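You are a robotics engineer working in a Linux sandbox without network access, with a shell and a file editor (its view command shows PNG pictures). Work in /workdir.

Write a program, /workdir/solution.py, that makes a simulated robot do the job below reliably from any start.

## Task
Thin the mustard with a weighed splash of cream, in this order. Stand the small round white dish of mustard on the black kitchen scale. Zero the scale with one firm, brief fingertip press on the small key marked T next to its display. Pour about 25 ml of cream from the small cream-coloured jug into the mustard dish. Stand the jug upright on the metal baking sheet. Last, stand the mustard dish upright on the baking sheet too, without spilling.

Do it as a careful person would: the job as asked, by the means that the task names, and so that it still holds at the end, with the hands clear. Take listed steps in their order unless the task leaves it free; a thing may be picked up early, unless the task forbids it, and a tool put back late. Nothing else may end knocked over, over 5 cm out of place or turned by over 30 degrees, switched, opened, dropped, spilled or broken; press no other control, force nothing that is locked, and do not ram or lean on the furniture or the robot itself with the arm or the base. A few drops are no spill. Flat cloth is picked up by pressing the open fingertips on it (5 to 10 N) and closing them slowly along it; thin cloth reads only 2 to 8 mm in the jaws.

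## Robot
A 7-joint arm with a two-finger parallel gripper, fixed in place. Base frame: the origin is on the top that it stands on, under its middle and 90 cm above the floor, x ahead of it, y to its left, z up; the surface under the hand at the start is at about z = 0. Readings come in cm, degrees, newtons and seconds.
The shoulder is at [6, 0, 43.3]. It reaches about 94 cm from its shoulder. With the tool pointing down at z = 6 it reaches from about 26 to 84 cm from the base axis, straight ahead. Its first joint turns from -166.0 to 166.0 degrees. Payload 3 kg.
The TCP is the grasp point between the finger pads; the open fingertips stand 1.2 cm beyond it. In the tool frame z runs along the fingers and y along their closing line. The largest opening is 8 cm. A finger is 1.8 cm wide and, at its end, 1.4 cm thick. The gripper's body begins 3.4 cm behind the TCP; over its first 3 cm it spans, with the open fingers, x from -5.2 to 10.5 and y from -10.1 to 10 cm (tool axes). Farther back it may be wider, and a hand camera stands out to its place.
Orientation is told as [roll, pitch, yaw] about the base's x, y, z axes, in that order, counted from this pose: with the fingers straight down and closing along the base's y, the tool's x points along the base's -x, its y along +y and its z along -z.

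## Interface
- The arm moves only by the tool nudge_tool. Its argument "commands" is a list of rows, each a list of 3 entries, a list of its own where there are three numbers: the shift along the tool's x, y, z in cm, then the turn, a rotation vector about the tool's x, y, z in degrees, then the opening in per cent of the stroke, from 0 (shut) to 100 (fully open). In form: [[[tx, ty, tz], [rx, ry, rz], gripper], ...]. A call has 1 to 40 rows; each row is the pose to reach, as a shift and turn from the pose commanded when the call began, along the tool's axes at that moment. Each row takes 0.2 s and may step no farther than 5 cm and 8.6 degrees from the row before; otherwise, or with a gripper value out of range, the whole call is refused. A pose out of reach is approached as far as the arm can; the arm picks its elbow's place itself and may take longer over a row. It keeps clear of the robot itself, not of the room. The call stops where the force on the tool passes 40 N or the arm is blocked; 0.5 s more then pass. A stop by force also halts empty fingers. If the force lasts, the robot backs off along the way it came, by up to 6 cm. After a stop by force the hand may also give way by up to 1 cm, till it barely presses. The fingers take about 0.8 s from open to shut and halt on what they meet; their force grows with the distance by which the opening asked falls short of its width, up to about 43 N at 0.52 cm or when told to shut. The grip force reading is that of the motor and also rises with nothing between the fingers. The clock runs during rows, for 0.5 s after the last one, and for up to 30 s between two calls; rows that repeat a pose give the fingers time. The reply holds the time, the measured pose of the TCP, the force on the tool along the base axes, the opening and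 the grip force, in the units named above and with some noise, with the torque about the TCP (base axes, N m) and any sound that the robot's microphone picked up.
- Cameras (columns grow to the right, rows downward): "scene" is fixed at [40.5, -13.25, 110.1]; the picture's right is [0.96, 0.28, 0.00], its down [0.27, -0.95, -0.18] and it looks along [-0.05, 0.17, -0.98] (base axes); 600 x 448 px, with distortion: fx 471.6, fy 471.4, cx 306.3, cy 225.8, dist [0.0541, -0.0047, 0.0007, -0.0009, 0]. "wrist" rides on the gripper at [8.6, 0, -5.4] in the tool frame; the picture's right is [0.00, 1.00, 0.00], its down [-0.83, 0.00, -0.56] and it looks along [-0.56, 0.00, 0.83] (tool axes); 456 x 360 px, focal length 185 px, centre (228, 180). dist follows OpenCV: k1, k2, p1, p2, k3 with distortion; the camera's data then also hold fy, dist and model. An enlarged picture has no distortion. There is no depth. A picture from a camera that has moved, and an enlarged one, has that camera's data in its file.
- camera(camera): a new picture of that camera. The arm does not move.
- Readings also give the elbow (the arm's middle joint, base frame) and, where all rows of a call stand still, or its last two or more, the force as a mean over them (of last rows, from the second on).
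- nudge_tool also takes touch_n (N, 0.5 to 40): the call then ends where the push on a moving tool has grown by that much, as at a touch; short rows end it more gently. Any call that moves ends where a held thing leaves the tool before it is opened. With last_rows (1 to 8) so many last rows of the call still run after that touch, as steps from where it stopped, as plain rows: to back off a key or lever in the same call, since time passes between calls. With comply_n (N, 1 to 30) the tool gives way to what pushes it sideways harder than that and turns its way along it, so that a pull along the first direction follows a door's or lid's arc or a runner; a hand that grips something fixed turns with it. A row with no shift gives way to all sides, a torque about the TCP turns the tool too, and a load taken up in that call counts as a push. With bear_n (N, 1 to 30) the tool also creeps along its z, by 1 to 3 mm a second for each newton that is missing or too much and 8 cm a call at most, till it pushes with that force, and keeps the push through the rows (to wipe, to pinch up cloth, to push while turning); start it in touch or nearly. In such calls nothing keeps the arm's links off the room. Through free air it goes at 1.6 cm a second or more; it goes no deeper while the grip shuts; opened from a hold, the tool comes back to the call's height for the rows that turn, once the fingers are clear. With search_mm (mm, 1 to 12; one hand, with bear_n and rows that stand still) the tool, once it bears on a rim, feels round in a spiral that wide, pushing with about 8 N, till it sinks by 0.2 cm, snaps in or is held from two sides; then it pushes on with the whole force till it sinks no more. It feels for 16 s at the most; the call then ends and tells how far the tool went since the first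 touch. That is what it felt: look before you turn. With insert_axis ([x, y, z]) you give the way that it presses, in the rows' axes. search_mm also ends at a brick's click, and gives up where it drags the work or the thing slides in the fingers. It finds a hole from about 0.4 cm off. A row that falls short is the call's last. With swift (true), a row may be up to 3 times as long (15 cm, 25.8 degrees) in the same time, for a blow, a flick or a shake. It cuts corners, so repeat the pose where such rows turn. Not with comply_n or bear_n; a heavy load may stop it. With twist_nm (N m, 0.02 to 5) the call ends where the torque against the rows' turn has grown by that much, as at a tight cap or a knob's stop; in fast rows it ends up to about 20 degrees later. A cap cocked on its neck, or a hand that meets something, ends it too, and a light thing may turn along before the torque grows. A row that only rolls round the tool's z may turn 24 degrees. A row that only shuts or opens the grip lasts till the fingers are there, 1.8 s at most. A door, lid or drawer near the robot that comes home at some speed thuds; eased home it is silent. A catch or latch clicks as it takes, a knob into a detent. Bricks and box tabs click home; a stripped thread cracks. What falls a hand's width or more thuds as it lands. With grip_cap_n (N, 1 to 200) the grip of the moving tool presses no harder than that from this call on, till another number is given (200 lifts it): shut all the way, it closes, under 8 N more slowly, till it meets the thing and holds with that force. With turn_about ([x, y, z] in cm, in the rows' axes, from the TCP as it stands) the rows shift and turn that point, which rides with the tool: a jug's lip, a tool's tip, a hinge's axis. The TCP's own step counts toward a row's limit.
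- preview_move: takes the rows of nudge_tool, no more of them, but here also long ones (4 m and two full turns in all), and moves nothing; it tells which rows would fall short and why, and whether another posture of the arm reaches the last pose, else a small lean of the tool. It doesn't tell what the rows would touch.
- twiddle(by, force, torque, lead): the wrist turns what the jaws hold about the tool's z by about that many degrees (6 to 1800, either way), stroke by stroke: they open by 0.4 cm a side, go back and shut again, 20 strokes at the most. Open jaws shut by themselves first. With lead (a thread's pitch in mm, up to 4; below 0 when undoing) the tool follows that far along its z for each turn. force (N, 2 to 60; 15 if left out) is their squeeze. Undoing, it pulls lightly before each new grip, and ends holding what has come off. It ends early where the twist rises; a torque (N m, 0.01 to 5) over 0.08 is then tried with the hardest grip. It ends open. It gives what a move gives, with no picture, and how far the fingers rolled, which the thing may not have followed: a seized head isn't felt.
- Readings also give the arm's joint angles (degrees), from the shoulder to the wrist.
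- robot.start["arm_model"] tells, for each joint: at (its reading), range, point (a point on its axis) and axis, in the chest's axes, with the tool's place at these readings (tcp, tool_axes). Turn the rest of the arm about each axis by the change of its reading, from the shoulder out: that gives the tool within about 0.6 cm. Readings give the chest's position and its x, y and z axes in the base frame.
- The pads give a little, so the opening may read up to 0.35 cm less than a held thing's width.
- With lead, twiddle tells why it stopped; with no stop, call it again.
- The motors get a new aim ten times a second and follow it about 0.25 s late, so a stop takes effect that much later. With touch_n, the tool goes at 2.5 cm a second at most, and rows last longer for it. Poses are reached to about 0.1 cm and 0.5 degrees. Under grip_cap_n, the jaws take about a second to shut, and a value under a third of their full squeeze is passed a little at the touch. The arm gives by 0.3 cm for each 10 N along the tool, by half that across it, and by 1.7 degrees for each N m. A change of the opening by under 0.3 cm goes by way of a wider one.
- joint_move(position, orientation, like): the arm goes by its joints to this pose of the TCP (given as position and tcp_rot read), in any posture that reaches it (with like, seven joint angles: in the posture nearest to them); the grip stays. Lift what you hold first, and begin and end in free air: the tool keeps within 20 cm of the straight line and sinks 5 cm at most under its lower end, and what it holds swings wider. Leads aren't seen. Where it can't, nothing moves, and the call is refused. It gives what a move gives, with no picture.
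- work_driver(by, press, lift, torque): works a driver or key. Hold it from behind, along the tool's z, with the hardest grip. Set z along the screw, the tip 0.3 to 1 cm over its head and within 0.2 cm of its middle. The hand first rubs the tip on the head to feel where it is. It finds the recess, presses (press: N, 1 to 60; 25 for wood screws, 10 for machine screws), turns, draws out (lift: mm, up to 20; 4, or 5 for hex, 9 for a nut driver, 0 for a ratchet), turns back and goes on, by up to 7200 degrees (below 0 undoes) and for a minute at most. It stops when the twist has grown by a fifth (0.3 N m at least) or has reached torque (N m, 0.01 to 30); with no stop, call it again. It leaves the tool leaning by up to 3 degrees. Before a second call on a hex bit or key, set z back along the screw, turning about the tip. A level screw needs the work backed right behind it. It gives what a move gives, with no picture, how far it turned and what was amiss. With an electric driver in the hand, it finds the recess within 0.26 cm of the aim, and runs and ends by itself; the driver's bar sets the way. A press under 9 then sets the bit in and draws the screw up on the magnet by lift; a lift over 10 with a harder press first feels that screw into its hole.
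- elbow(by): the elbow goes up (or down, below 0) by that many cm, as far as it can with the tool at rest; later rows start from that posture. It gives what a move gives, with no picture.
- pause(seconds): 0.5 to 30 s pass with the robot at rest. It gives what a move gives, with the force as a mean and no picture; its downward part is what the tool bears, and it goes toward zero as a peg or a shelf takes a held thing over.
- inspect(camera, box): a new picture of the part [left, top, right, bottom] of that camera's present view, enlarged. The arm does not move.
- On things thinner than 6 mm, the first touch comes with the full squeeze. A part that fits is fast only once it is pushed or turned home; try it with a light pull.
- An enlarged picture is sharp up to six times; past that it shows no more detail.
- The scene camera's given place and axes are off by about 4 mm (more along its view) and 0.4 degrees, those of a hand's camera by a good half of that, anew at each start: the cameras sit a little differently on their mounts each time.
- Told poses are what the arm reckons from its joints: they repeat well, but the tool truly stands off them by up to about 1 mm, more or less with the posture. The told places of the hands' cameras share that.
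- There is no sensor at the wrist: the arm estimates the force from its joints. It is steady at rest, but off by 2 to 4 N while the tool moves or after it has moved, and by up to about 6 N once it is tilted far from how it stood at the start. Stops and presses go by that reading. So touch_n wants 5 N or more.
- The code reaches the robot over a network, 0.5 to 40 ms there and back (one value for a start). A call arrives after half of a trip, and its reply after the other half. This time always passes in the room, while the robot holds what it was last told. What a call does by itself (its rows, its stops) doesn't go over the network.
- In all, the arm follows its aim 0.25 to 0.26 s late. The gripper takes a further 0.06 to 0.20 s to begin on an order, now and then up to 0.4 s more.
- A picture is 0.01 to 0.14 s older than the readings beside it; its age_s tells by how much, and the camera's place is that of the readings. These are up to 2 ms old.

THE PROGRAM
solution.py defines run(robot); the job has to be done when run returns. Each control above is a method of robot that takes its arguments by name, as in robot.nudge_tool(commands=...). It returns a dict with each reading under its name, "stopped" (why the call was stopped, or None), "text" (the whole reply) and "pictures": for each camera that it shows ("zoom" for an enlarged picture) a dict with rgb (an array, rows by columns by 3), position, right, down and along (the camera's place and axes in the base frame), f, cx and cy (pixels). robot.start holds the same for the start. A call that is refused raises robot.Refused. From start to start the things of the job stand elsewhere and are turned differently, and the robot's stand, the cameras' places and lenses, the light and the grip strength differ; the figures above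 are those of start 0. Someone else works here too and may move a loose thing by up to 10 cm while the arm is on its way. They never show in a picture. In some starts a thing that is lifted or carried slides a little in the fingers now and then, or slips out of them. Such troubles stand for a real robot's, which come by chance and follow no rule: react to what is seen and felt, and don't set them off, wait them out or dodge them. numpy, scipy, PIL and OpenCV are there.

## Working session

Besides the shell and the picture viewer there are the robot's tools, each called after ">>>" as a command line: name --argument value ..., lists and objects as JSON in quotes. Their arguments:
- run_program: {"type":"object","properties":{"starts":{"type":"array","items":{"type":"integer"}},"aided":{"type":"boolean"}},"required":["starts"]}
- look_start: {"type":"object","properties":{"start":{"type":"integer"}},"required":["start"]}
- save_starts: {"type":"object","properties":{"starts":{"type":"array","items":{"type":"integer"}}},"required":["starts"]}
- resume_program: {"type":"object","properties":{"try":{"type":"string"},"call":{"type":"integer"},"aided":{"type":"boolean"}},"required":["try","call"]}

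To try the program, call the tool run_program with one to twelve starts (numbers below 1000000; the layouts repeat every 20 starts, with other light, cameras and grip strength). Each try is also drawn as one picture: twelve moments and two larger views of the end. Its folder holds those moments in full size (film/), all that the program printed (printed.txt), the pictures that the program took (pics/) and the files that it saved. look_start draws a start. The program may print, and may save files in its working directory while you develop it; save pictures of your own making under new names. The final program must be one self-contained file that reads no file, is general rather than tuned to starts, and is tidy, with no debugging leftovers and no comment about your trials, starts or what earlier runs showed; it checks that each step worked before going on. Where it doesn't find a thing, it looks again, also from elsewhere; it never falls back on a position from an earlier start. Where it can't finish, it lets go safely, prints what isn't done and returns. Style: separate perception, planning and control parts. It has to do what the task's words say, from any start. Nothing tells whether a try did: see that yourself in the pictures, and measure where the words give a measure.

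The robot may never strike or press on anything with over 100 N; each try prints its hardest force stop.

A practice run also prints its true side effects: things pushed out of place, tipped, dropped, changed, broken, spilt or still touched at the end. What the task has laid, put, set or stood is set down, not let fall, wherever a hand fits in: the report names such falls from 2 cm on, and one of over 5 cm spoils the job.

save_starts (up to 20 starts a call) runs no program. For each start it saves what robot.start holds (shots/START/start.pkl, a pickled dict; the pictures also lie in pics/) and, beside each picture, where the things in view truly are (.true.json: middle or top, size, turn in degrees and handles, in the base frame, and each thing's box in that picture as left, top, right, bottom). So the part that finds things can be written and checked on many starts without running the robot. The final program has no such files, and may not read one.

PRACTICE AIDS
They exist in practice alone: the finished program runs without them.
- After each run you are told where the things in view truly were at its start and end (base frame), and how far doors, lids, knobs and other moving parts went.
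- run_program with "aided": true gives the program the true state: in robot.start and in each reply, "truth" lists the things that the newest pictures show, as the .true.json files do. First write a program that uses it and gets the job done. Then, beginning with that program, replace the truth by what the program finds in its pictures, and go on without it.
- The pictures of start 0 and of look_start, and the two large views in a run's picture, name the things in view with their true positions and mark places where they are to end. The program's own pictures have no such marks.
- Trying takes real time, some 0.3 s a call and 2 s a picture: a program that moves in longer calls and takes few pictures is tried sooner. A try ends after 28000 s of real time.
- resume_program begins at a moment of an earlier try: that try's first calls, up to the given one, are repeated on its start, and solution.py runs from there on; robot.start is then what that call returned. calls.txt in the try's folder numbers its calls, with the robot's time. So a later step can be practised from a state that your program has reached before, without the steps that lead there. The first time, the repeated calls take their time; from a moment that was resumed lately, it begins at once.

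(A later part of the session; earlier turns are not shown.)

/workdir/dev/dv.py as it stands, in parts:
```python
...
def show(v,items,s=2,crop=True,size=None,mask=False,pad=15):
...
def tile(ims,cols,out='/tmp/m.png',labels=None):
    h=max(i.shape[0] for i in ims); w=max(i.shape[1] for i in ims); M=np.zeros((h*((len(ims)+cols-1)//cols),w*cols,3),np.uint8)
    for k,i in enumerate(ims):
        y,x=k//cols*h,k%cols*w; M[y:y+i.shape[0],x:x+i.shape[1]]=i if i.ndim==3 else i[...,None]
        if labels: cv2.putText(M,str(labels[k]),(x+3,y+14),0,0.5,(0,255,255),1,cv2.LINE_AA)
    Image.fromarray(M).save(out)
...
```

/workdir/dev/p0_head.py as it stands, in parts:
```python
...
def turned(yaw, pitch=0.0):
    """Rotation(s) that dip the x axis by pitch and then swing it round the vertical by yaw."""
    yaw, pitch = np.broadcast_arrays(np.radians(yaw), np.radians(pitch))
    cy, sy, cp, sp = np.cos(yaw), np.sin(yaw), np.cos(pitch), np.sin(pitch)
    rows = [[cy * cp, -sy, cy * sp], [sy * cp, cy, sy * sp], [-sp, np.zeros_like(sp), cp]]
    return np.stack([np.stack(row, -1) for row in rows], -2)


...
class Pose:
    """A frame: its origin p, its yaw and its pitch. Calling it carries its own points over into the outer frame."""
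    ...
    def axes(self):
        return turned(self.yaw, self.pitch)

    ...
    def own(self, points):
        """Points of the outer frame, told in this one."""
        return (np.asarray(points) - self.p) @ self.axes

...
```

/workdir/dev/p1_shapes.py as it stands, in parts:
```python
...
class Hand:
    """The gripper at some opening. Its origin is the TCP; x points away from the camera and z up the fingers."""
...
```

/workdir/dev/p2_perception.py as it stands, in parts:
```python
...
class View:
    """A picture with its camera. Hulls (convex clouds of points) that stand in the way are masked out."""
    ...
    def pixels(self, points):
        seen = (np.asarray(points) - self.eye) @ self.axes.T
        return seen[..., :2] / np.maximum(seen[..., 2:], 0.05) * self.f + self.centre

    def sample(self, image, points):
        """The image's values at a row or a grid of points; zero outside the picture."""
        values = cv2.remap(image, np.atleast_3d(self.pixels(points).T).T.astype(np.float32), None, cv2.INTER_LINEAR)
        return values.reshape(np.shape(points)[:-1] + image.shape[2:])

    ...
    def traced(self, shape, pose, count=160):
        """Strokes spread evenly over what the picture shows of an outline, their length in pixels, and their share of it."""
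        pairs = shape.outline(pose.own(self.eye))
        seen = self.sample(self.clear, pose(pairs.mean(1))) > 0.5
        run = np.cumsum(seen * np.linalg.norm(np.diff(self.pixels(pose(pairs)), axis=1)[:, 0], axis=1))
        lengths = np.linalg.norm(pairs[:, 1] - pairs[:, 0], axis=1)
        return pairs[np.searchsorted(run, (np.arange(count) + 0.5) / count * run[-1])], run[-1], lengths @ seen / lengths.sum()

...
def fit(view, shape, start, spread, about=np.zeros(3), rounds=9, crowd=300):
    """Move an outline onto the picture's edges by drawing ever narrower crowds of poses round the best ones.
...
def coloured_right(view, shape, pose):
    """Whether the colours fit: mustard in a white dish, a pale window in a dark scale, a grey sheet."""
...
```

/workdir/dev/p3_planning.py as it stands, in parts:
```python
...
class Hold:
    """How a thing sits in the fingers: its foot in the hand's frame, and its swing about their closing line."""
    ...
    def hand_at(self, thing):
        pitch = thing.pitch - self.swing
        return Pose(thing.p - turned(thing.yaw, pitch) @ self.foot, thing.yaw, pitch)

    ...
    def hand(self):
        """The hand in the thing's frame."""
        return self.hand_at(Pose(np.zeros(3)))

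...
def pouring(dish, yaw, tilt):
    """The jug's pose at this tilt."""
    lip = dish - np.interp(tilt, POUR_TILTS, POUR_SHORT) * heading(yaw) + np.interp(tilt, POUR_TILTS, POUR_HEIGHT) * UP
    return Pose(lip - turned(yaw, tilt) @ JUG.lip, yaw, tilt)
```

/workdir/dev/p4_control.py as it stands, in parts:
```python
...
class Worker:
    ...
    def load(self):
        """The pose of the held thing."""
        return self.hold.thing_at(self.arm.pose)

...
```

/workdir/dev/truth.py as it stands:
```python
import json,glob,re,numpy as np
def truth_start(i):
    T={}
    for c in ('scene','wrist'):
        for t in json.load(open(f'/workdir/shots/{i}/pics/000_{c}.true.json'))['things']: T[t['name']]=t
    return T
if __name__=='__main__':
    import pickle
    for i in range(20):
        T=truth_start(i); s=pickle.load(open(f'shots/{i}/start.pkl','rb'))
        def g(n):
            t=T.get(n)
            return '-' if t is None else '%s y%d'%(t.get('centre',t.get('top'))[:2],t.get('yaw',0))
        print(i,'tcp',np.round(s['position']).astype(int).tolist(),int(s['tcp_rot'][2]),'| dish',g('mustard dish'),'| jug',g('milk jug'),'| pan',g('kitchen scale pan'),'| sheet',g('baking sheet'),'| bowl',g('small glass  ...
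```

View /workdir/runs/009_start36/film.png

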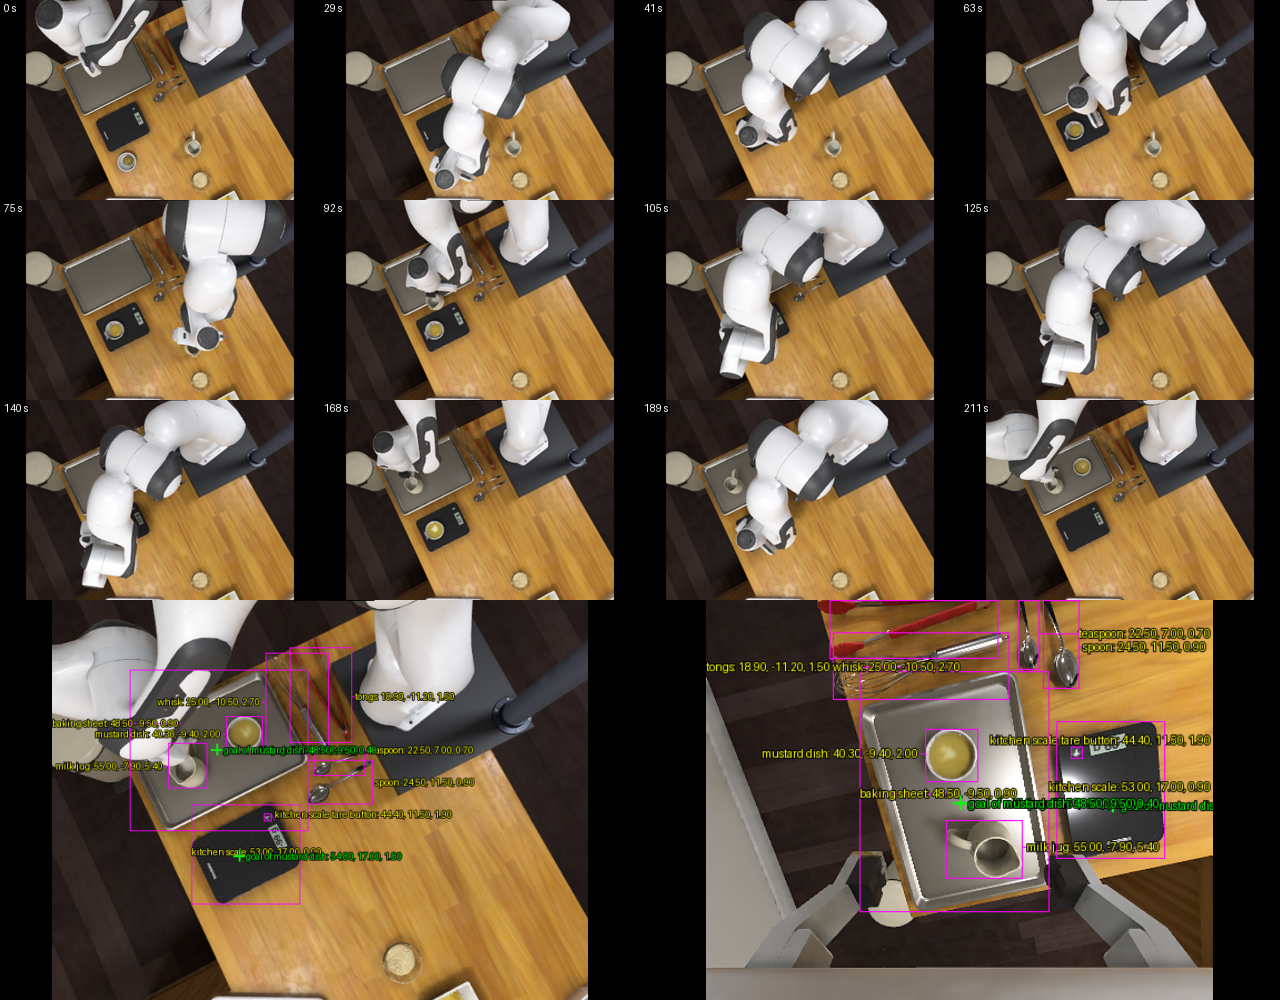

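```bash
cd /workdir && cut -c1-170 runs/009_start26/log.txt | grep -v -e camera_offset -e '^   pic' -e plan_route | sed -n '/>> pour_cream/,$p' | head -120; ls runs/009_start26/pics | head -8; grep -n -A1 '>> confirm mustard' runs/009_start26/log.txt | head -12; tail -1 runs/009_start36/log.txt
```

```text
>> pour_cream
>> pick jug
>> observe jug
  68.5 P([33.1, 18.0, 28.2] y34 p44) w8.00 q [21, 4, 13, 138, -1, 82, 0] F [1, 4, 0]  
      locate view scale [49.44, -25.38, 0.0] 14.00 -> M(P([49.3, -25.5, 0.0] y313 p0) s0.68 sh0.60)
      locate view baking sheet [27.53, -40.67, 0.0] 14.00 -> None
      locate view mustard dish [51.75, -28.06, 1.8] 14.00 -> None
      locate view jug [25.29, 12.96, 0.0] 14.00 -> M(P([25.5, 12.8, 0.0] y288 p0) s0.66 sh1.00)
      plan_grasp Scene jug -> [H([5.95, -0.0, -8.1] sw0.0 L0.00) P([25.5, 12.8, 0.0] y-72 p0)]
  77.3 P([23.6, 18.6, 13.6] y-72 p0) w3.99 q [35, 11, 25, 174, 51, -6, 81] F [0, 0, 1]  
>> confirm jug
      locate view jug [25.5, 12.83, 0.0] 4.00 -> M(P([25.5, 12.7, 0.0] y288 p0) s0.71 sh0.91)
  78.7 P([23.7, 18.4, 13.5] y-72 p-0) w3.99 q [34, 11, 27, 174, 51, -7, 81] F [-1, 0, 0]  
  81.7 P([23.7, 18.4, 8.1] y-72 p0) w3.99 q [23, 31, 31, 169, 43, -22, 80] F [-1, 0, 1]  
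  82.8 P([23.7, 18.4, 8.1] y-72 p-0) w1.26 q [25, 31, 30, 169, 45, -22, 80] F [-2, 0, 1]  
>> carry P([37.8, -21.0, 1.8] y13 p0) 1.00
  85.5 P([23.7, 18.3, 12.5] y-72 p0) w1.26 q [26, 16, 32, 173, 49, -10, 80] F [0, -3, -3]  
      held_pose view jug P([25.5, 12.7, 4.3] y-72 p0) [23.66, 18.26, 12.48] -> M(P([25.4, 12.9, 4.4] y-72 p1) s0.63 sh0.48)
  88.4 P([33.8, 11.4, 12.6] y-57 p-1) w1.26 q [28, 14, 4, 168, 35, -3, 54] F [-1, 2, -4]  
      held_pose view jug P([37.0, 6.3, 4.6] y-57 p-1) [33.76, 11.38, 12.65] -> M(P([36.9, 6.5, 4.7] y-57 p-0) s0.55 sh0.49)
  92.1 P([41.3, 2.4, 12.4] y-38 p0) w1.26 q [11, 17, -2, 161, 20, 3, 27] F [-1, 0, -3]  
      held_pose view jug P([46.0, -1.2, 4.3] y-38 p0) [41.28, 2.4, 12.38] -> M(P([45.8, -1.3, 4.4] y-39 p-1) s0.55 sh0.47)
  95.3 P([40.9, -12.1, 12.6] y-8 p0) w1.26 q [-18, 17, -1, 159, 3, 4, -13] F [0, -1, -1]  
      held_pose view jug P([46.8, -13.0, 4.5] y-8 p0) [40.88, -12.1, 12.58] -> M(P([46.5, -13.0, 4.5] y-9 p1) s0.59 sh0.48)
  98.3 P([32.1, -22.4, 12.5] y13 p-0) w1.26 q [-44, 16, 1, 163, -11, 1, -46] F [-2, 0, -4]  
      held_pose view jug P([37.9, -21.1, 4.4] y13 p-0) [32.06, -22.42, 12.47] -> M(P([37.4, -21.2, 4.3] y13 p2) s0.69 sh0.49)
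   HOLD H([5.42, -0.06, -8.21] sw2.0 L0.37)
>> confirm mustard dish
      locate view mustard dish [51.75, -28.06, 1.8] 4.00 -> None
!! TROUBLE confirm the mustard dish is not where it was
>> free_hand
      plan_place Scene H([5.42, -0.06, -8.21] sw2.0 L0.37) P([37.4, -21.2, 4.3] y13 p2) array(60, 3) -> P([56.0, 2.0, 0.0] y13 p0)
>> carry P([56.0, 2.0, 0.0] y13 p0)
 100.1 P([31.9, -22.4, 12.4] y13 p-2) w1.26 q [-50, 16, 5, 164, -10, -1, -48] F [-1, -1, -2]  
      held_pose view jug P([37.4, -21.2, 4.4] y13 p0) [31.87, -22.43, 12.4] -> M(P([37.4, -21.2, 4.4] y12 p0) s0.66 sh0.50)
 103.2 P([41.1, -10.8, 12.4] y13 p-2) w1.26 q [-22, 18, 4, 160, -3, 1, -29] F [0, 1, -4]  
      held_pose view jug P([46.6, -9.6, 4.3] y13 p0) [41.09, -10.85, 12.37] -> M(P([46.7, -9.5, 4.4] y13 p-1) s0.64 sh0.48)
 106.2 P([50.4, 0.8, 12.4] y13 p-2) w1.26 q [0, 23, 1, 147, 0, 8, -12] F [0, 1, -3]  
      held_pose view jug P([56.0, 2.0, 4.4] y13 p-0) [50.4, 0.79, 12.44] -> M(P([55.8, 2.0, 4.4] y13 p0) s0.65 sh0.49)
>> set_down P([56.0, 2.0, 0.0] y13 p0)
 108.5 P([50.4, 0.8, 9.2] y13 p-2) w1.26 q [0, 29, 1, 145, 0, 4, -12] F [-4, 0, -3]  
      held_pose view jug P([56.0, 2.0, 1.2] y13 p-0) [50.41, 0.75, 9.24] -> M(P([55.8, 2.0, 1.1] y13 p1) s0.71 sh0.49)
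 111.0 P([50.5, 0.7, 8.3] y13 p-2) w1.26 q [0, 31, 1, 144, 0, 3, -12] F [-3, 0, 0] stopped in row 7: the force on the tool changed by as much as was aske 
      held_pose view jug P([56.1, 2.0, 0.3] y13 p-0) [50.47, 0.7, 8.32] -> M(P([55.9, 2.0, 0.2] y13 p1) s0.70 sh0.49)
>> release
 112.6 P([50.5, 0.7, 8.3] y13 p-2) w3.95 q [0, 31, 1, 144, 0, 4, -12] F [-3, 0, 2]  
 114.1 P([50.5, 0.8, 13.5] y13 p-2) w3.95 q [-1, 21, 1, 147, 0, 10, -12] F [-1, 0, 0]  
>> survey
 117.6 P([36.2, 21.4, 43.1] y35 p27) w7.96 q [18, -14, 16, 131, 3, 90, -3] F [0, 2, -1]  
      locate view scale [37.13, 21.8, 0.0] 50.00 -> M(P([49.1, -25.0, 0.0] y315 p0) s0.71 sh1.00)
      locate view baking sheet [37.13, 21.8, 0.0] 50.00 -> None
      locate view mustard dish [37.13, 21.8, 0.0] 50.00 -> None
      locate view jug [37.13, 21.8, 0.0] 50.00 -> M(P([56.0, 1.9, 0.0] y12 p0) s0.68 sh1.00)
 125.5 P([39.7, -15.7, 43.3] y-25 p27) w7.96 q [-11, -13, -13, 130, -2, 90, 2] F [-1, 2, 0]  
      locate view scale [40.44, -16.06, 0.0] 50.00 -> M(P([49.3, -25.4, 0.0] y315 p0) s0.86 sh1.00)
      locate view baking sheet [40.44, -16.06, 0.0] 50.00 -> M(P([27.5, -40.7, 0.0] y135 p0) s0.67 sh0.90)
      locate view mustard dish [40.44, -16.06, 0.0] 50.00 -> M(P([52.5, -29.0, 0.0] y0 p0) s0.63 sh1.00)
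      locate view mustard dish [52.49, -28.98, 1.8] 3.00 -> M(P([52.0, -28.4, 1.8] y0 p0) s0.70 sh1.00)
      locate view jug [40.44, -16.06, 0.0] 50.00 -> M(P([56.0, 2.2, 0.0] y14 p0) s0.60 sh1.00)
>> pour_cream
>> pick jug
>> observe jug
 133.7 P([55.4, 1.9, 29.3] y2 p26) w7.96 q [2, 16, 0, 116, 0, 73, 0] F [0, 0, 2]  
      locate view scale [49.44, -25.38, 0.0] 14.00 -> M(P([49.4, -25.3, 0.0] y315 p0) s0.68 sh1.00)
      locate view baking sheet [27.53, -40.67, 0.0] 14.00 -> None
      locate view mustard dish [51.75, -28.06, 1.8] 14.00 -> M(P([52.1, -28.0, 1.8] y0 p0) s0.76 sh1.00)
      locate view jug [56.06, 1.96, 0.0] 14.00 -> M(P([55.9, 2.0, 0.0] y13 p0) s0.64 sh1.00)
      plan_grasp Scene jug -> [H([5.95, -0.0, -8.1] sw0.0 L0.00) P([55.9, 2.0, 0.0] y13 p0)]
 137.8 P([50.2, 0.7, 13.5] y13 p-0) w3.95 q [0, 21, 1, 147, -1, 12, -11] F [-2, 1, 1]  
>> confirm jug
      locate view jug [55.9, 2.0, 0.0] 4.00 -> M(P([56.1, 2.1, 0.0] y13 p0) s0.62 sh0.90)
 139.0 P([50.3, 0.7, 13.5] y13 p-0) w3.95 q [0, 21, 1, 146, -1, 13, -11] F [-2, 2, 2]  
 142.0 P([50.2, 0.7, 8.1] y13 p-0) w3.95 q [-1, 31, 1, 143, -1, 6, -12] F [-2, 1, 2]  
 143.1 P([50.2, 0.7, 8.1] y13 p-0) w1.26 q [0, 31, 1, 143, -1, 6, -12] F [-2, 1, 2]  
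>> carry P([37.8, -21.0, 1.8] y13 p0) 1.00
 145.2 P([50.4, 0.7, 12.5] y13 p0) w1.26 q [1, 23, 0, 146, -1, 12, -11] F [-2, -1, -4]  
      held_pose view jug P([56.1, 2.1, 4.4] y13 p0) [50.35, 0.73, 12.5] -> M(P([55.9, 2.0, 4.5] y13 p-0) s0.56 sh0.47)
 148.4 P([40.6, -11.6, 12.5] y13 p-0) w1.26 q [-20, 17, 1, 160, -3, 3, -29] F [0, -1, 0]  
      held_pose view jug P([46.4, -10.2, 4.4] y13 p-0) [40.63, -11.57, 12.49] -> M(P([45.9, -10.4, 4.3] y13 p2) s0.62 sh0.49)
   HOLD H([5.33, -0.08, -8.23] sw2.5 L0.40)
 151.5 P([32.2, -22.2, 12.4] y13 p-2) w1.26 q [-51, 17, 6, 164, -10, -1, -47] F [0, 2, -3]  
      held_pose view jug P([37.8, -21.0, 4.4] y13 p0) [32.25, -22.19, 12.44] -> M(P([37.8, -21.0, 4.4] y12 p0) s0.65 sh0.49)
>> confirm mustard dish
      locate view mustard dish [51.75, -28.06, 1.8] 4.00 -> None
!! TROUBLE confirm the mustard dish is not where it was
>> free_hand
      plan_place Scene H([5.33, -0.08, -8.23] sw2.5 L0.40) P([37.8, -21.0, 4.4] y13 p0) array(60, 3) -> P([48.0, 10.0, 0.0] y13 p0)
>> carry P([48.0, 10.0, 0.0] y13 p0)
 153.2 P([32.3, -22.2, 12.4] y13 p-2) w1.26 q [-50, 17, 6, 163, -10, -1, -47] F [-1, 1, -4]  
      held_pose view jug P([37.8, -21.0, 4.4] y13 p0) [32.26, -22.2, 12.36] -> M(P([37.8, -21.0, 4.4] y12 p-0) s0.65 sh0.48)
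 156.0 P([40.5, -13.7, 12.4] y13 p-3) w1.26 q [-30, 18, 6, 159, -4, 0, -33] F [-1, 0, -3]  
      held_pose view jug P([46.0, -12.4, 4.4] y13 p-0) [40.46, -13.66, 12.38] -> M(P([46.0, -12.4, 4.4] y13 p-0) s0.65 sh0.48)
 158.8 P([44.2, -2.1, 12.4] y13 p-2) w1.26 q [-5, 19, 2, 158, 0, 1, -16] F [1, -2, -4]  
      held_pose view jug P([49.8, -1.0, 4.4] y13 p0) [44.23, -2.12, 12.38] -> M(P([49.8, -0.9, 4.4] y12 p-0) s0.62 sh0.48)
 161.5 P([42.5, 8.9, 12.4] y13 p-3) w1.26 q [14, 18, 0, 159, 4, 0, -2] F [-2, 0, -4]  
      held_pose view jug P([48.1, 10.1, 4.4] y13 p-0) [42.5, 8.86, 12.38] -> M(P([48.1, 10.2, 4.4] y13 p-0) s0.61 sh0.48)
>> set_down P([48.0, 10.0, 0.0] y13 p0)
 163.5 P([42.4, 8.8, 9.2] y13 p-3) w1.26 q [14, 26, 1, 157, 4, -5, -2] F [-2, -1, -1]  
      held_pose view jug P([48.0, 9.9, 1.2] y13 p-0) [42.43, 8.78, 9.21] -> M(P([47.9, 10.0, 1.2] y13 p0) s0.67 sh0.49)
 165.8 P([42.4, 8.8, 8.2] y12 p-3) w1.26 q [14, 28, 1, 156, 4, -6, -2] F [-2, 0, -1] stopped in row 7: the force on the tool changed by as much as was aske 
      held_pose view jug P([48.0, 9.9, 0.2] y12 p-0) [42.42, 8.78, 8.23] -> M(P([48.0, 10.0, 0.2] y13 p1) s0.67 sh0.49)
>> release
 167.5 P([42.4, 8.8, 8.2] y12 p-3) w3.95 q [14, 28, 1, 156, 4, -6, -2] F [-1, 0, 2]  
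 169.0 P([42.4, 8.8, 13.5] y13 p-3) w3.95 q [16, 16, -1, 160, 4, 2, -2] F [-1, -1, 1]  
>> survey
 172.1 P([36.5, 21.3, 43.2] y35 p28) w7.96 q [28, -13, 6, 130, 1, 90, -1] F [0, 1, 2]  
      locate view scale [37.13, 21.8, 0.0] 50.00 -> M(P([49.2, -25.1, 0.0] y315 p0) s0.71 sh1.00)
      locate view baking sheet [37.13, 21.8, 0.0] 50.00 -> M(P([-1.0, 2.9, 0.0] y90 p0) s0.59 sh0.56)
      locate view mustard dish [37.13, 21.8, 0.0] 50.00 -> None
      locate view jug [37.13, 21.8, 0.0] 50.00 -> M(P([47.9, 9.7, 0.0] y10 p0) s0.57 sh1.00)
 180.4 P([39.6, -15.6, 43.3] y-25 p27) w7.96 q [-2, -14, -22, 130, -4, 90, 4] F [0, 2, 2]  
      locate view scale [40.44, -16.06, 0.0] 50.00 -> M(P([49.3, -25.4, 0.0] y315 p0) s0.84 sh1.00)
      locate view baking sheet [40.44, -16.06, 0.0] 50.00 -> M(P([27.5, -40.7, 0.0] y135 p0) s0.68 sh0.90)
      locate view mustard dish [40.44, -16.06, 0.0] 50.00 -> M(P([52.5, -29.0, 0.0] y0 p0) s0.64 sh1.00)
      locate view mustard dish [52.53, -28.97, 1.8] 3.00 -> M(P([52.0, -28.3, 1.8] y0 p0) s0.70 sh1.00)
      locate view jug [40.44, -16.06, 0.0] 50.00 -> M(P([47.8, 10.3, 0.0] y14 p0) s0.59 sh1.00)
>> pour_cream
>> pick jug
>> observe jug
 187.9 P([47.4, 9.9, 29.4] y13 p25) w7.96 q [16, 5, -3, 131, 0, 69, 0] F [-2, 1, 0]  
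000_scene.json
000_scene.png
000_wrist.json
000_wrist.png
002_wrist.json
002_wrist.png
005_wrist.json
005_wrist.png
32:>> confirm mustard dish
33-   pic 4
--
127:>> confirm mustard dish
128-   pic 23
--
200:>> confirm mustard dish
201-   pic 36
--
279:>> confirm mustard dish
280-   pic 51
--
cpu 37
```

```bash
cd /workdir && cat >> dev/dv.py <<'E'
import pickle
def rfiles(d): return [f[:-5] for f in sorted(glob.glob(d+'/pics/*.json')) if 'scene' not in f]
def rview(d,k,extra=()):
    S=pickle.load(open(d+'/state.pkl','rb'))['state'][k]; h=Pose(*S['hand'])
    return View(load(rfiles(d)[k]),h.axes@S['offset'],[h(x) for x in Hand(S['width']).hulls]+S['hulls']+list(extra)),h
def rlog(d,pat):
    "(picture number, line) for log lines matching pat"
    k=None; out=[]
    for l in open(d+'/log.txt'):
        if l.startswith('   pic'): k=int(l.split()[1])
        elif re.search(pat,l): out.append((k,l.rstrip()))
    return out
def poses_in(l): return [Pose(np.array(eval(a)),float(b),float(c)) for a,b,c in re.findall(r'P\((\[[^\]]*\]) y(\S+) p([^)]+)\)',l)]
E
python3 - <<'E'
exec(open('/workdir/dev/dv.py').read())
ims=[]
for d,k,p in (('runs/009_start26',23,[52.1,-28,1.8]),('runs/009_start36',21,[56.8,16.8,1.8])):
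    v,h=rview(d,k); P=Pose(np.array(p)); ims.append(show(v,[(DISH,P)],crop=False,mask=True)); m=fit(v,DISH,P,(.3,.3,0,0,0)); print(m.score,m.share,coloured_right(v,DISH,m.pose))
for d,k in (('runs/009_start36',7),('runs/009_start36',50)):
    v,h=rview(d,k); ims.append(show(v,[],crop=False,mask=True,s=720/v.rgb.shape[0])[:,:912])
tile(ims,2)
E
```

```text
0.6672144882017094 0.48357947197138346 True
0.797833564301917 0.582100420167356 True
```

View /tmp/m.png

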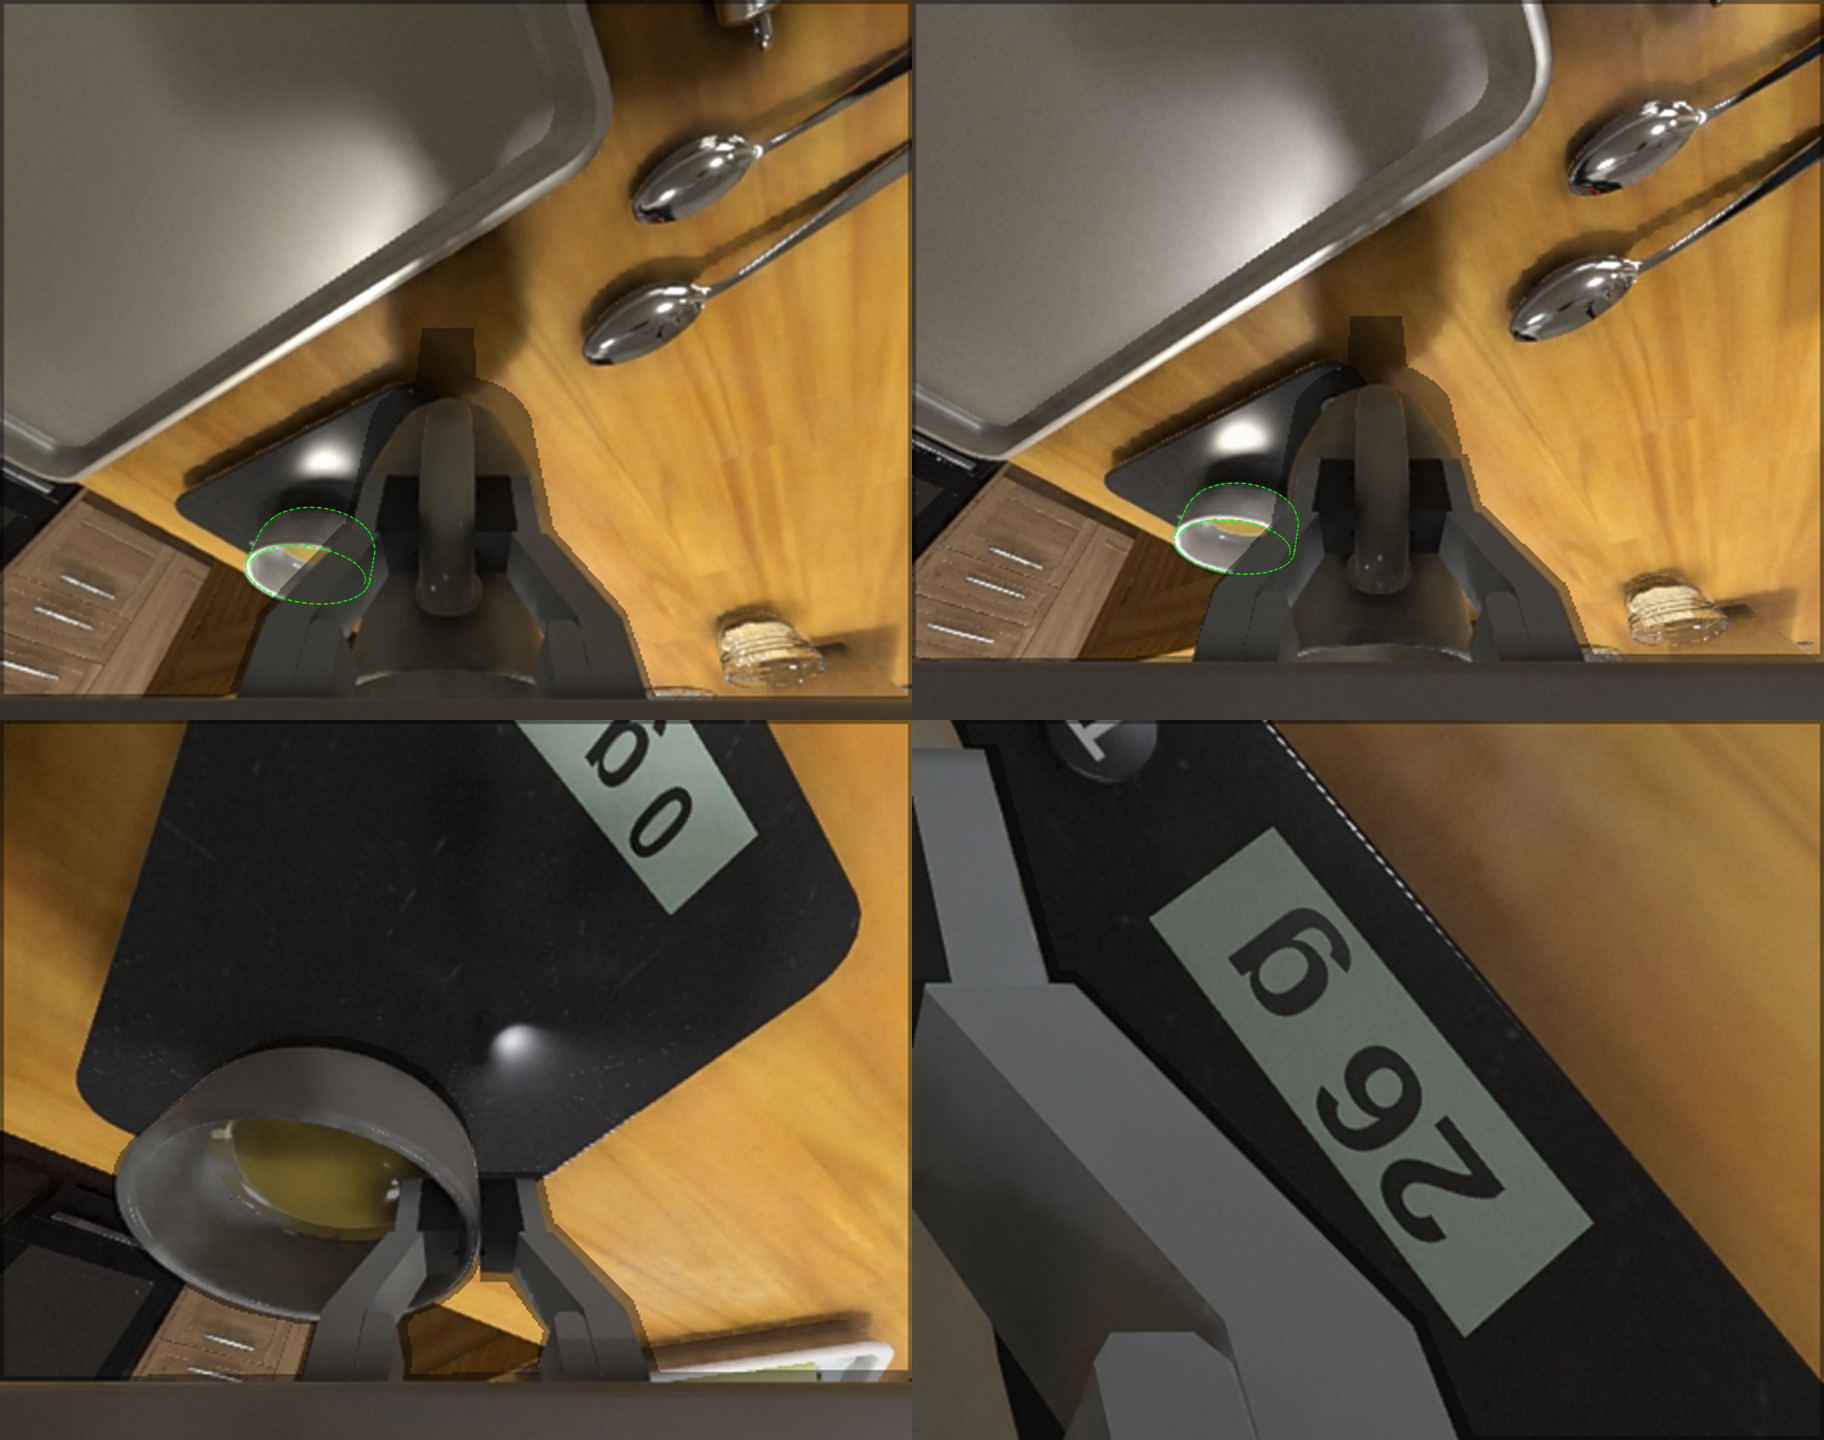

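```bash
cd /workdir && python3 - <<'E'
exec(open('/workdir/dev/dv.py').read())
v0,h0=rview('runs/009_start36',1); pic=load(rfiles('runs/009_start36')[1])
def virt(hand,w,hulls):
    p=dict(pic); p['position']=hand(h0.own(pic['position']))
    for k in('right','down','along'): p[k]=hand.axes@h0.axes.T@pic[k]
    return View(p,0,[hand(x) for x in Hand(w).hulls]+hulls)
def hold(sw): return Hold(JUG,turned(0,sw)@np.array([5.95,0,-8.1]),sw)
dish=Pose(np.array([3.8,0,1.8]))
for off in ((-12,10),(-9,11),(-7,12),(-5,13),(-8,13)):
    o=[]
    for sw in (0,8,16):
        J=Pose(Pose(dish.p,58.)([*off,2.6]),58.); v=virt(hold(sw).hand_at(J),1.25,[J(x) for x in JUG.hulls]); o.append('%.2f'%v.traced(DISH,dish)[2])
    print(off,o,np.round(J.p,1),np.round(hold(0).hand_at(J).p,1))
y, x = np.meshgrid((48.5 - np.arange(98)) * 0.0585, (19.5 - np.arange(40)) * 0.0585); W=(SCALE.display.middle + np.dstack([x, y, 0 * x]))[4:-4,8:-8]
for side in (45,58,66,75,90):
    print('side',side)
    for sw in (-6,0,8,16,22):
        o=[]
        for t in (45,56,62,68,74,80):
            J=pouring(dish.p,side,t); v=virt(hold(sw).hand_at(J),1.25,[J(x) for x in JUG.hulls]); c=v.sample(v.clear,W)
            px=v.pixels(W.reshape(-1,3))[::7]; dt=cv2.distanceTransform((v.clear>0.5).astype(np.uint8),cv2.DIST_L2,3); ii=np.clip(px.astype(int),0,[455,359])
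            o.append('%.2f(%2d)'%(c.mean(),dt[ii[:,1],ii[:,0]].min()))
        print('  sw',sw,*o)
E
grep -n -e missed -e 'left the tool' -B12 runs/009_start26/log.txt | grep -v -e '   pic' -e plan_ | cut -c1-170 | tail -42
```

```text
(-12, 10) ['0.52', '0.62', '0.68'] [-11.   -4.9   4.4] [-14.2  -9.9  12.5]
(-9, 11) ['0.70', '0.88', '0.97'] [-10.3  -1.8   4.4] [-13.5  -6.8  12.5]
(-7, 12) ['0.96', '1.00', '1.00'] [-10.1   0.4   4.4] [-13.2  -4.6  12.5]
(-5, 13) ['1.00', '1.00', '1.00'] [-9.9  2.6  4.4] [-13.   -2.4  12.5]
(-8, 13) ['1.00', '1.00', '1.00'] [-11.5   0.1   4.4] [-14.6  -4.9  12.5]
side 45
  sw -6 1.00( 3) 1.00( 4) 1.00( 1) 0.76( 0) 0.33( 0) 0.03( 0)
  sw 0 1.00( 5) 1.00( 5) 1.00( 4) 1.00( 1) 0.94( 0) 0.53( 0)
  sw 8 1.00( 6) 1.00( 6) 1.00( 5) 1.00( 3) 1.00( 0) 0.99( 0)
  sw 16 1.00( 6) 1.00( 6) 1.00( 5) 1.00( 2) 1.00( 1) 0.99( 0)
  sw 22 1.00( 7) 1.00( 7) 1.00( 6) 1.00( 3) 1.00( 1) 1.00( 0)
side 58
  sw -6 1.00( 1) 1.00( 2) 1.00( 2) 0.90( 0) 0.68( 0) 0.42( 0)
  sw 0 1.00( 6) 1.00( 8) 1.00( 7) 1.00( 4) 0.98( 0) 0.74( 0)
  sw 8 1.00(17) 1.00(18) 1.00(17) 1.00(13) 1.00( 8) 1.00( 4)
  sw 16 1.00(19) 1.00(19) 1.00(19) 1.00(17) 1.00(14) 1.00(12)
  sw 22 1.00(19) 1.00(20) 1.00(20) 1.00(17) 1.00(15) 1.00(14)
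side 66
  sw -6 1.00( 0) 1.00( 2) 1.00( 1) 0.89( 0) 0.65( 0) 0.40( 0)
  sw 0 1.00( 4) 1.00( 7) 1.00( 6) 1.00( 3) 0.99( 0) 0.83( 0)
  sw 8 1.00(12) 1.00(12) 1.00(12) 1.00( 9) 1.00( 6) 1.00( 2)
  sw 16 1.00(21) 1.00(22) 1.00(20) 1.00(17) 1.00(13) 1.00( 9)
  sw 22 1.00(24) 1.00(26) 1.00(27) 1.00(24) 1.00(20) 1.00(16)
side 75
  sw -6 0.86( 0) 0.76( 0) 0.65( 0) 0.50( 0) 0.35( 0) 0.18( 0)
  sw 0 1.00( 2) 1.00( 5) 0.98( 0) 0.84( 0) 0.70( 0) 0.54( 0)
  sw 8 1.00( 4) 1.00( 9) 1.00(10) 1.00( 8) 1.00( 6) 1.00( 0)
  sw 16 1.00(13) 1.00(14) 1.00(12) 1.00(10) 1.00( 9) 1.00( 7)
  sw 22 1.00(21) 1.00(21) 1.00(20) 1.00(17) 1.00(13) 1.00( 9)
side 90
  sw -6 0.18( 0) 0.08( 0) 0.00( 0) 0.00( 0) 0.00( 0) 0.00( 0)
  sw 0 0.60( 0) 0.44( 0) 0.30( 0) 0.16( 0) 0.02( 0) 0.00( 0)
  sw 8 0.92( 0) 0.97( 0) 0.78( 0) 0.63( 0) 0.48( 0) 0.34( 0)
  sw 16 0.99( 0) 1.00( 1) 1.00( 3) 1.00( 2) 0.97( 0) 0.81( 0)
  sw 22 1.00( 6) 1.00( 5) 1.00( 4) 1.00( 4) 1.00( 3) 1.00( 2)
695-      locate view mustard dish [51.75, -28.06, 1.8] 14.00 -> M(P([52.1, -28.0, 1.8] y0 p0) s0.79 sh1.00)
696-      locate view jug [49.86, 3.96, 0.0] 14.00 -> M(P([50.0, 4.0, 0.0] y13 p0) s0.65 sh1.00)
698- 509.4 P([44.1, 2.7, 13.5] y13 p-0) w3.95 q [6, 16, -1, 157, 5, 7, -12] F [0, 0, 3]  
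699->> confirm jug
701-      locate view jug [49.96, 4.05, 0.0] 4.00 -> M(P([50.1, 4.0, 0.0] y13 p0) s0.63 sh0.90)
702- 510.5 P([44.3, 2.7, 13.5] y13 p-0) w3.95 q [6, 16, -2, 157, 4, 7, -12] F [-2, 0, 2]  
703- 513.5 P([44.3, 2.6, 8.1] y13 p-0) w3.95 q [4, 28, 0, 153, 5, -1, -13] F [0, 1, 0]  
704- 514.6 P([44.3, 2.6, 8.1] y14 p-0) w1.26 q [4, 28, 0, 153, 5, -1, -14] F [0, 1, 0]  
705->> carry P([37.8, -21.0, 1.8] y13 p0) 1.00
707: 517.0 P([44.3, 2.7, 12.5] y14 p0) w0.00 q [8, 18, -2, 156, 4, 6, -12] F [-1, 1, 0] stopped in row 7: the held thing left the tool; the commanded pose is  
708:!! TROUBLE carry stopped in row 7: the held thing left the tool; the commanded pose is now the measured one
--
809-      locate view mustard dish [51.75, -28.06, 1.8] 14.00 -> M(P([52.1, -28.0, 1.8] y0 p0) s0.75 sh1.00)
810-      locate view jug [61.95, -1.92, 0.0] 14.00 -> M(P([61.8, -2.0, 0.0] y13 p0) s0.61 sh1.00)
812- 591.6 P([56.0, -3.3, 13.4] y14 p0) w3.95 q [-3, 26, -1, 135, 2, 18, -19] F [-2, 1, 1]  
813->> confirm jug
815-      locate view jug [61.75, -1.95, 0.0] 4.00 -> M(P([62.0, -2.0, 0.0] y259 p0) s0.56 sh0.68)
816- 600.5 P([61.6, 2.2, 13.5] y-75 p0) w3.95 q [22, 33, -18, 123, 22, 26, 62] F [-2, 0, 0]  
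817- 604.8 P([63.2, 3.8, 13.5] y-101 p0) w3.95 q [28, 36, -22, 119, 28, 29, 86] F [-1, 0, 1]  
818- 607.8 P([63.2, 3.9, 8.1] y-101 p0) w3.95 q [24, 44, -18, 116, 31, 24, 84] F [-1, -1, 0]  
819- 608.9 P([63.2, 3.9, 8.1] y-101 p-0) w0.00 q [25, 44, -18, 116, 31, 24, 84] F [-2, -1, -1]  
820- 610.0 P([63.2, 3.9, 8.1] y-101 p-0) w3.99 q [25, 44, -18, 116, 31, 24, 84] F [-1, -1, 0]  
821:!! TROUBLE pick the fingers missed the jug
```

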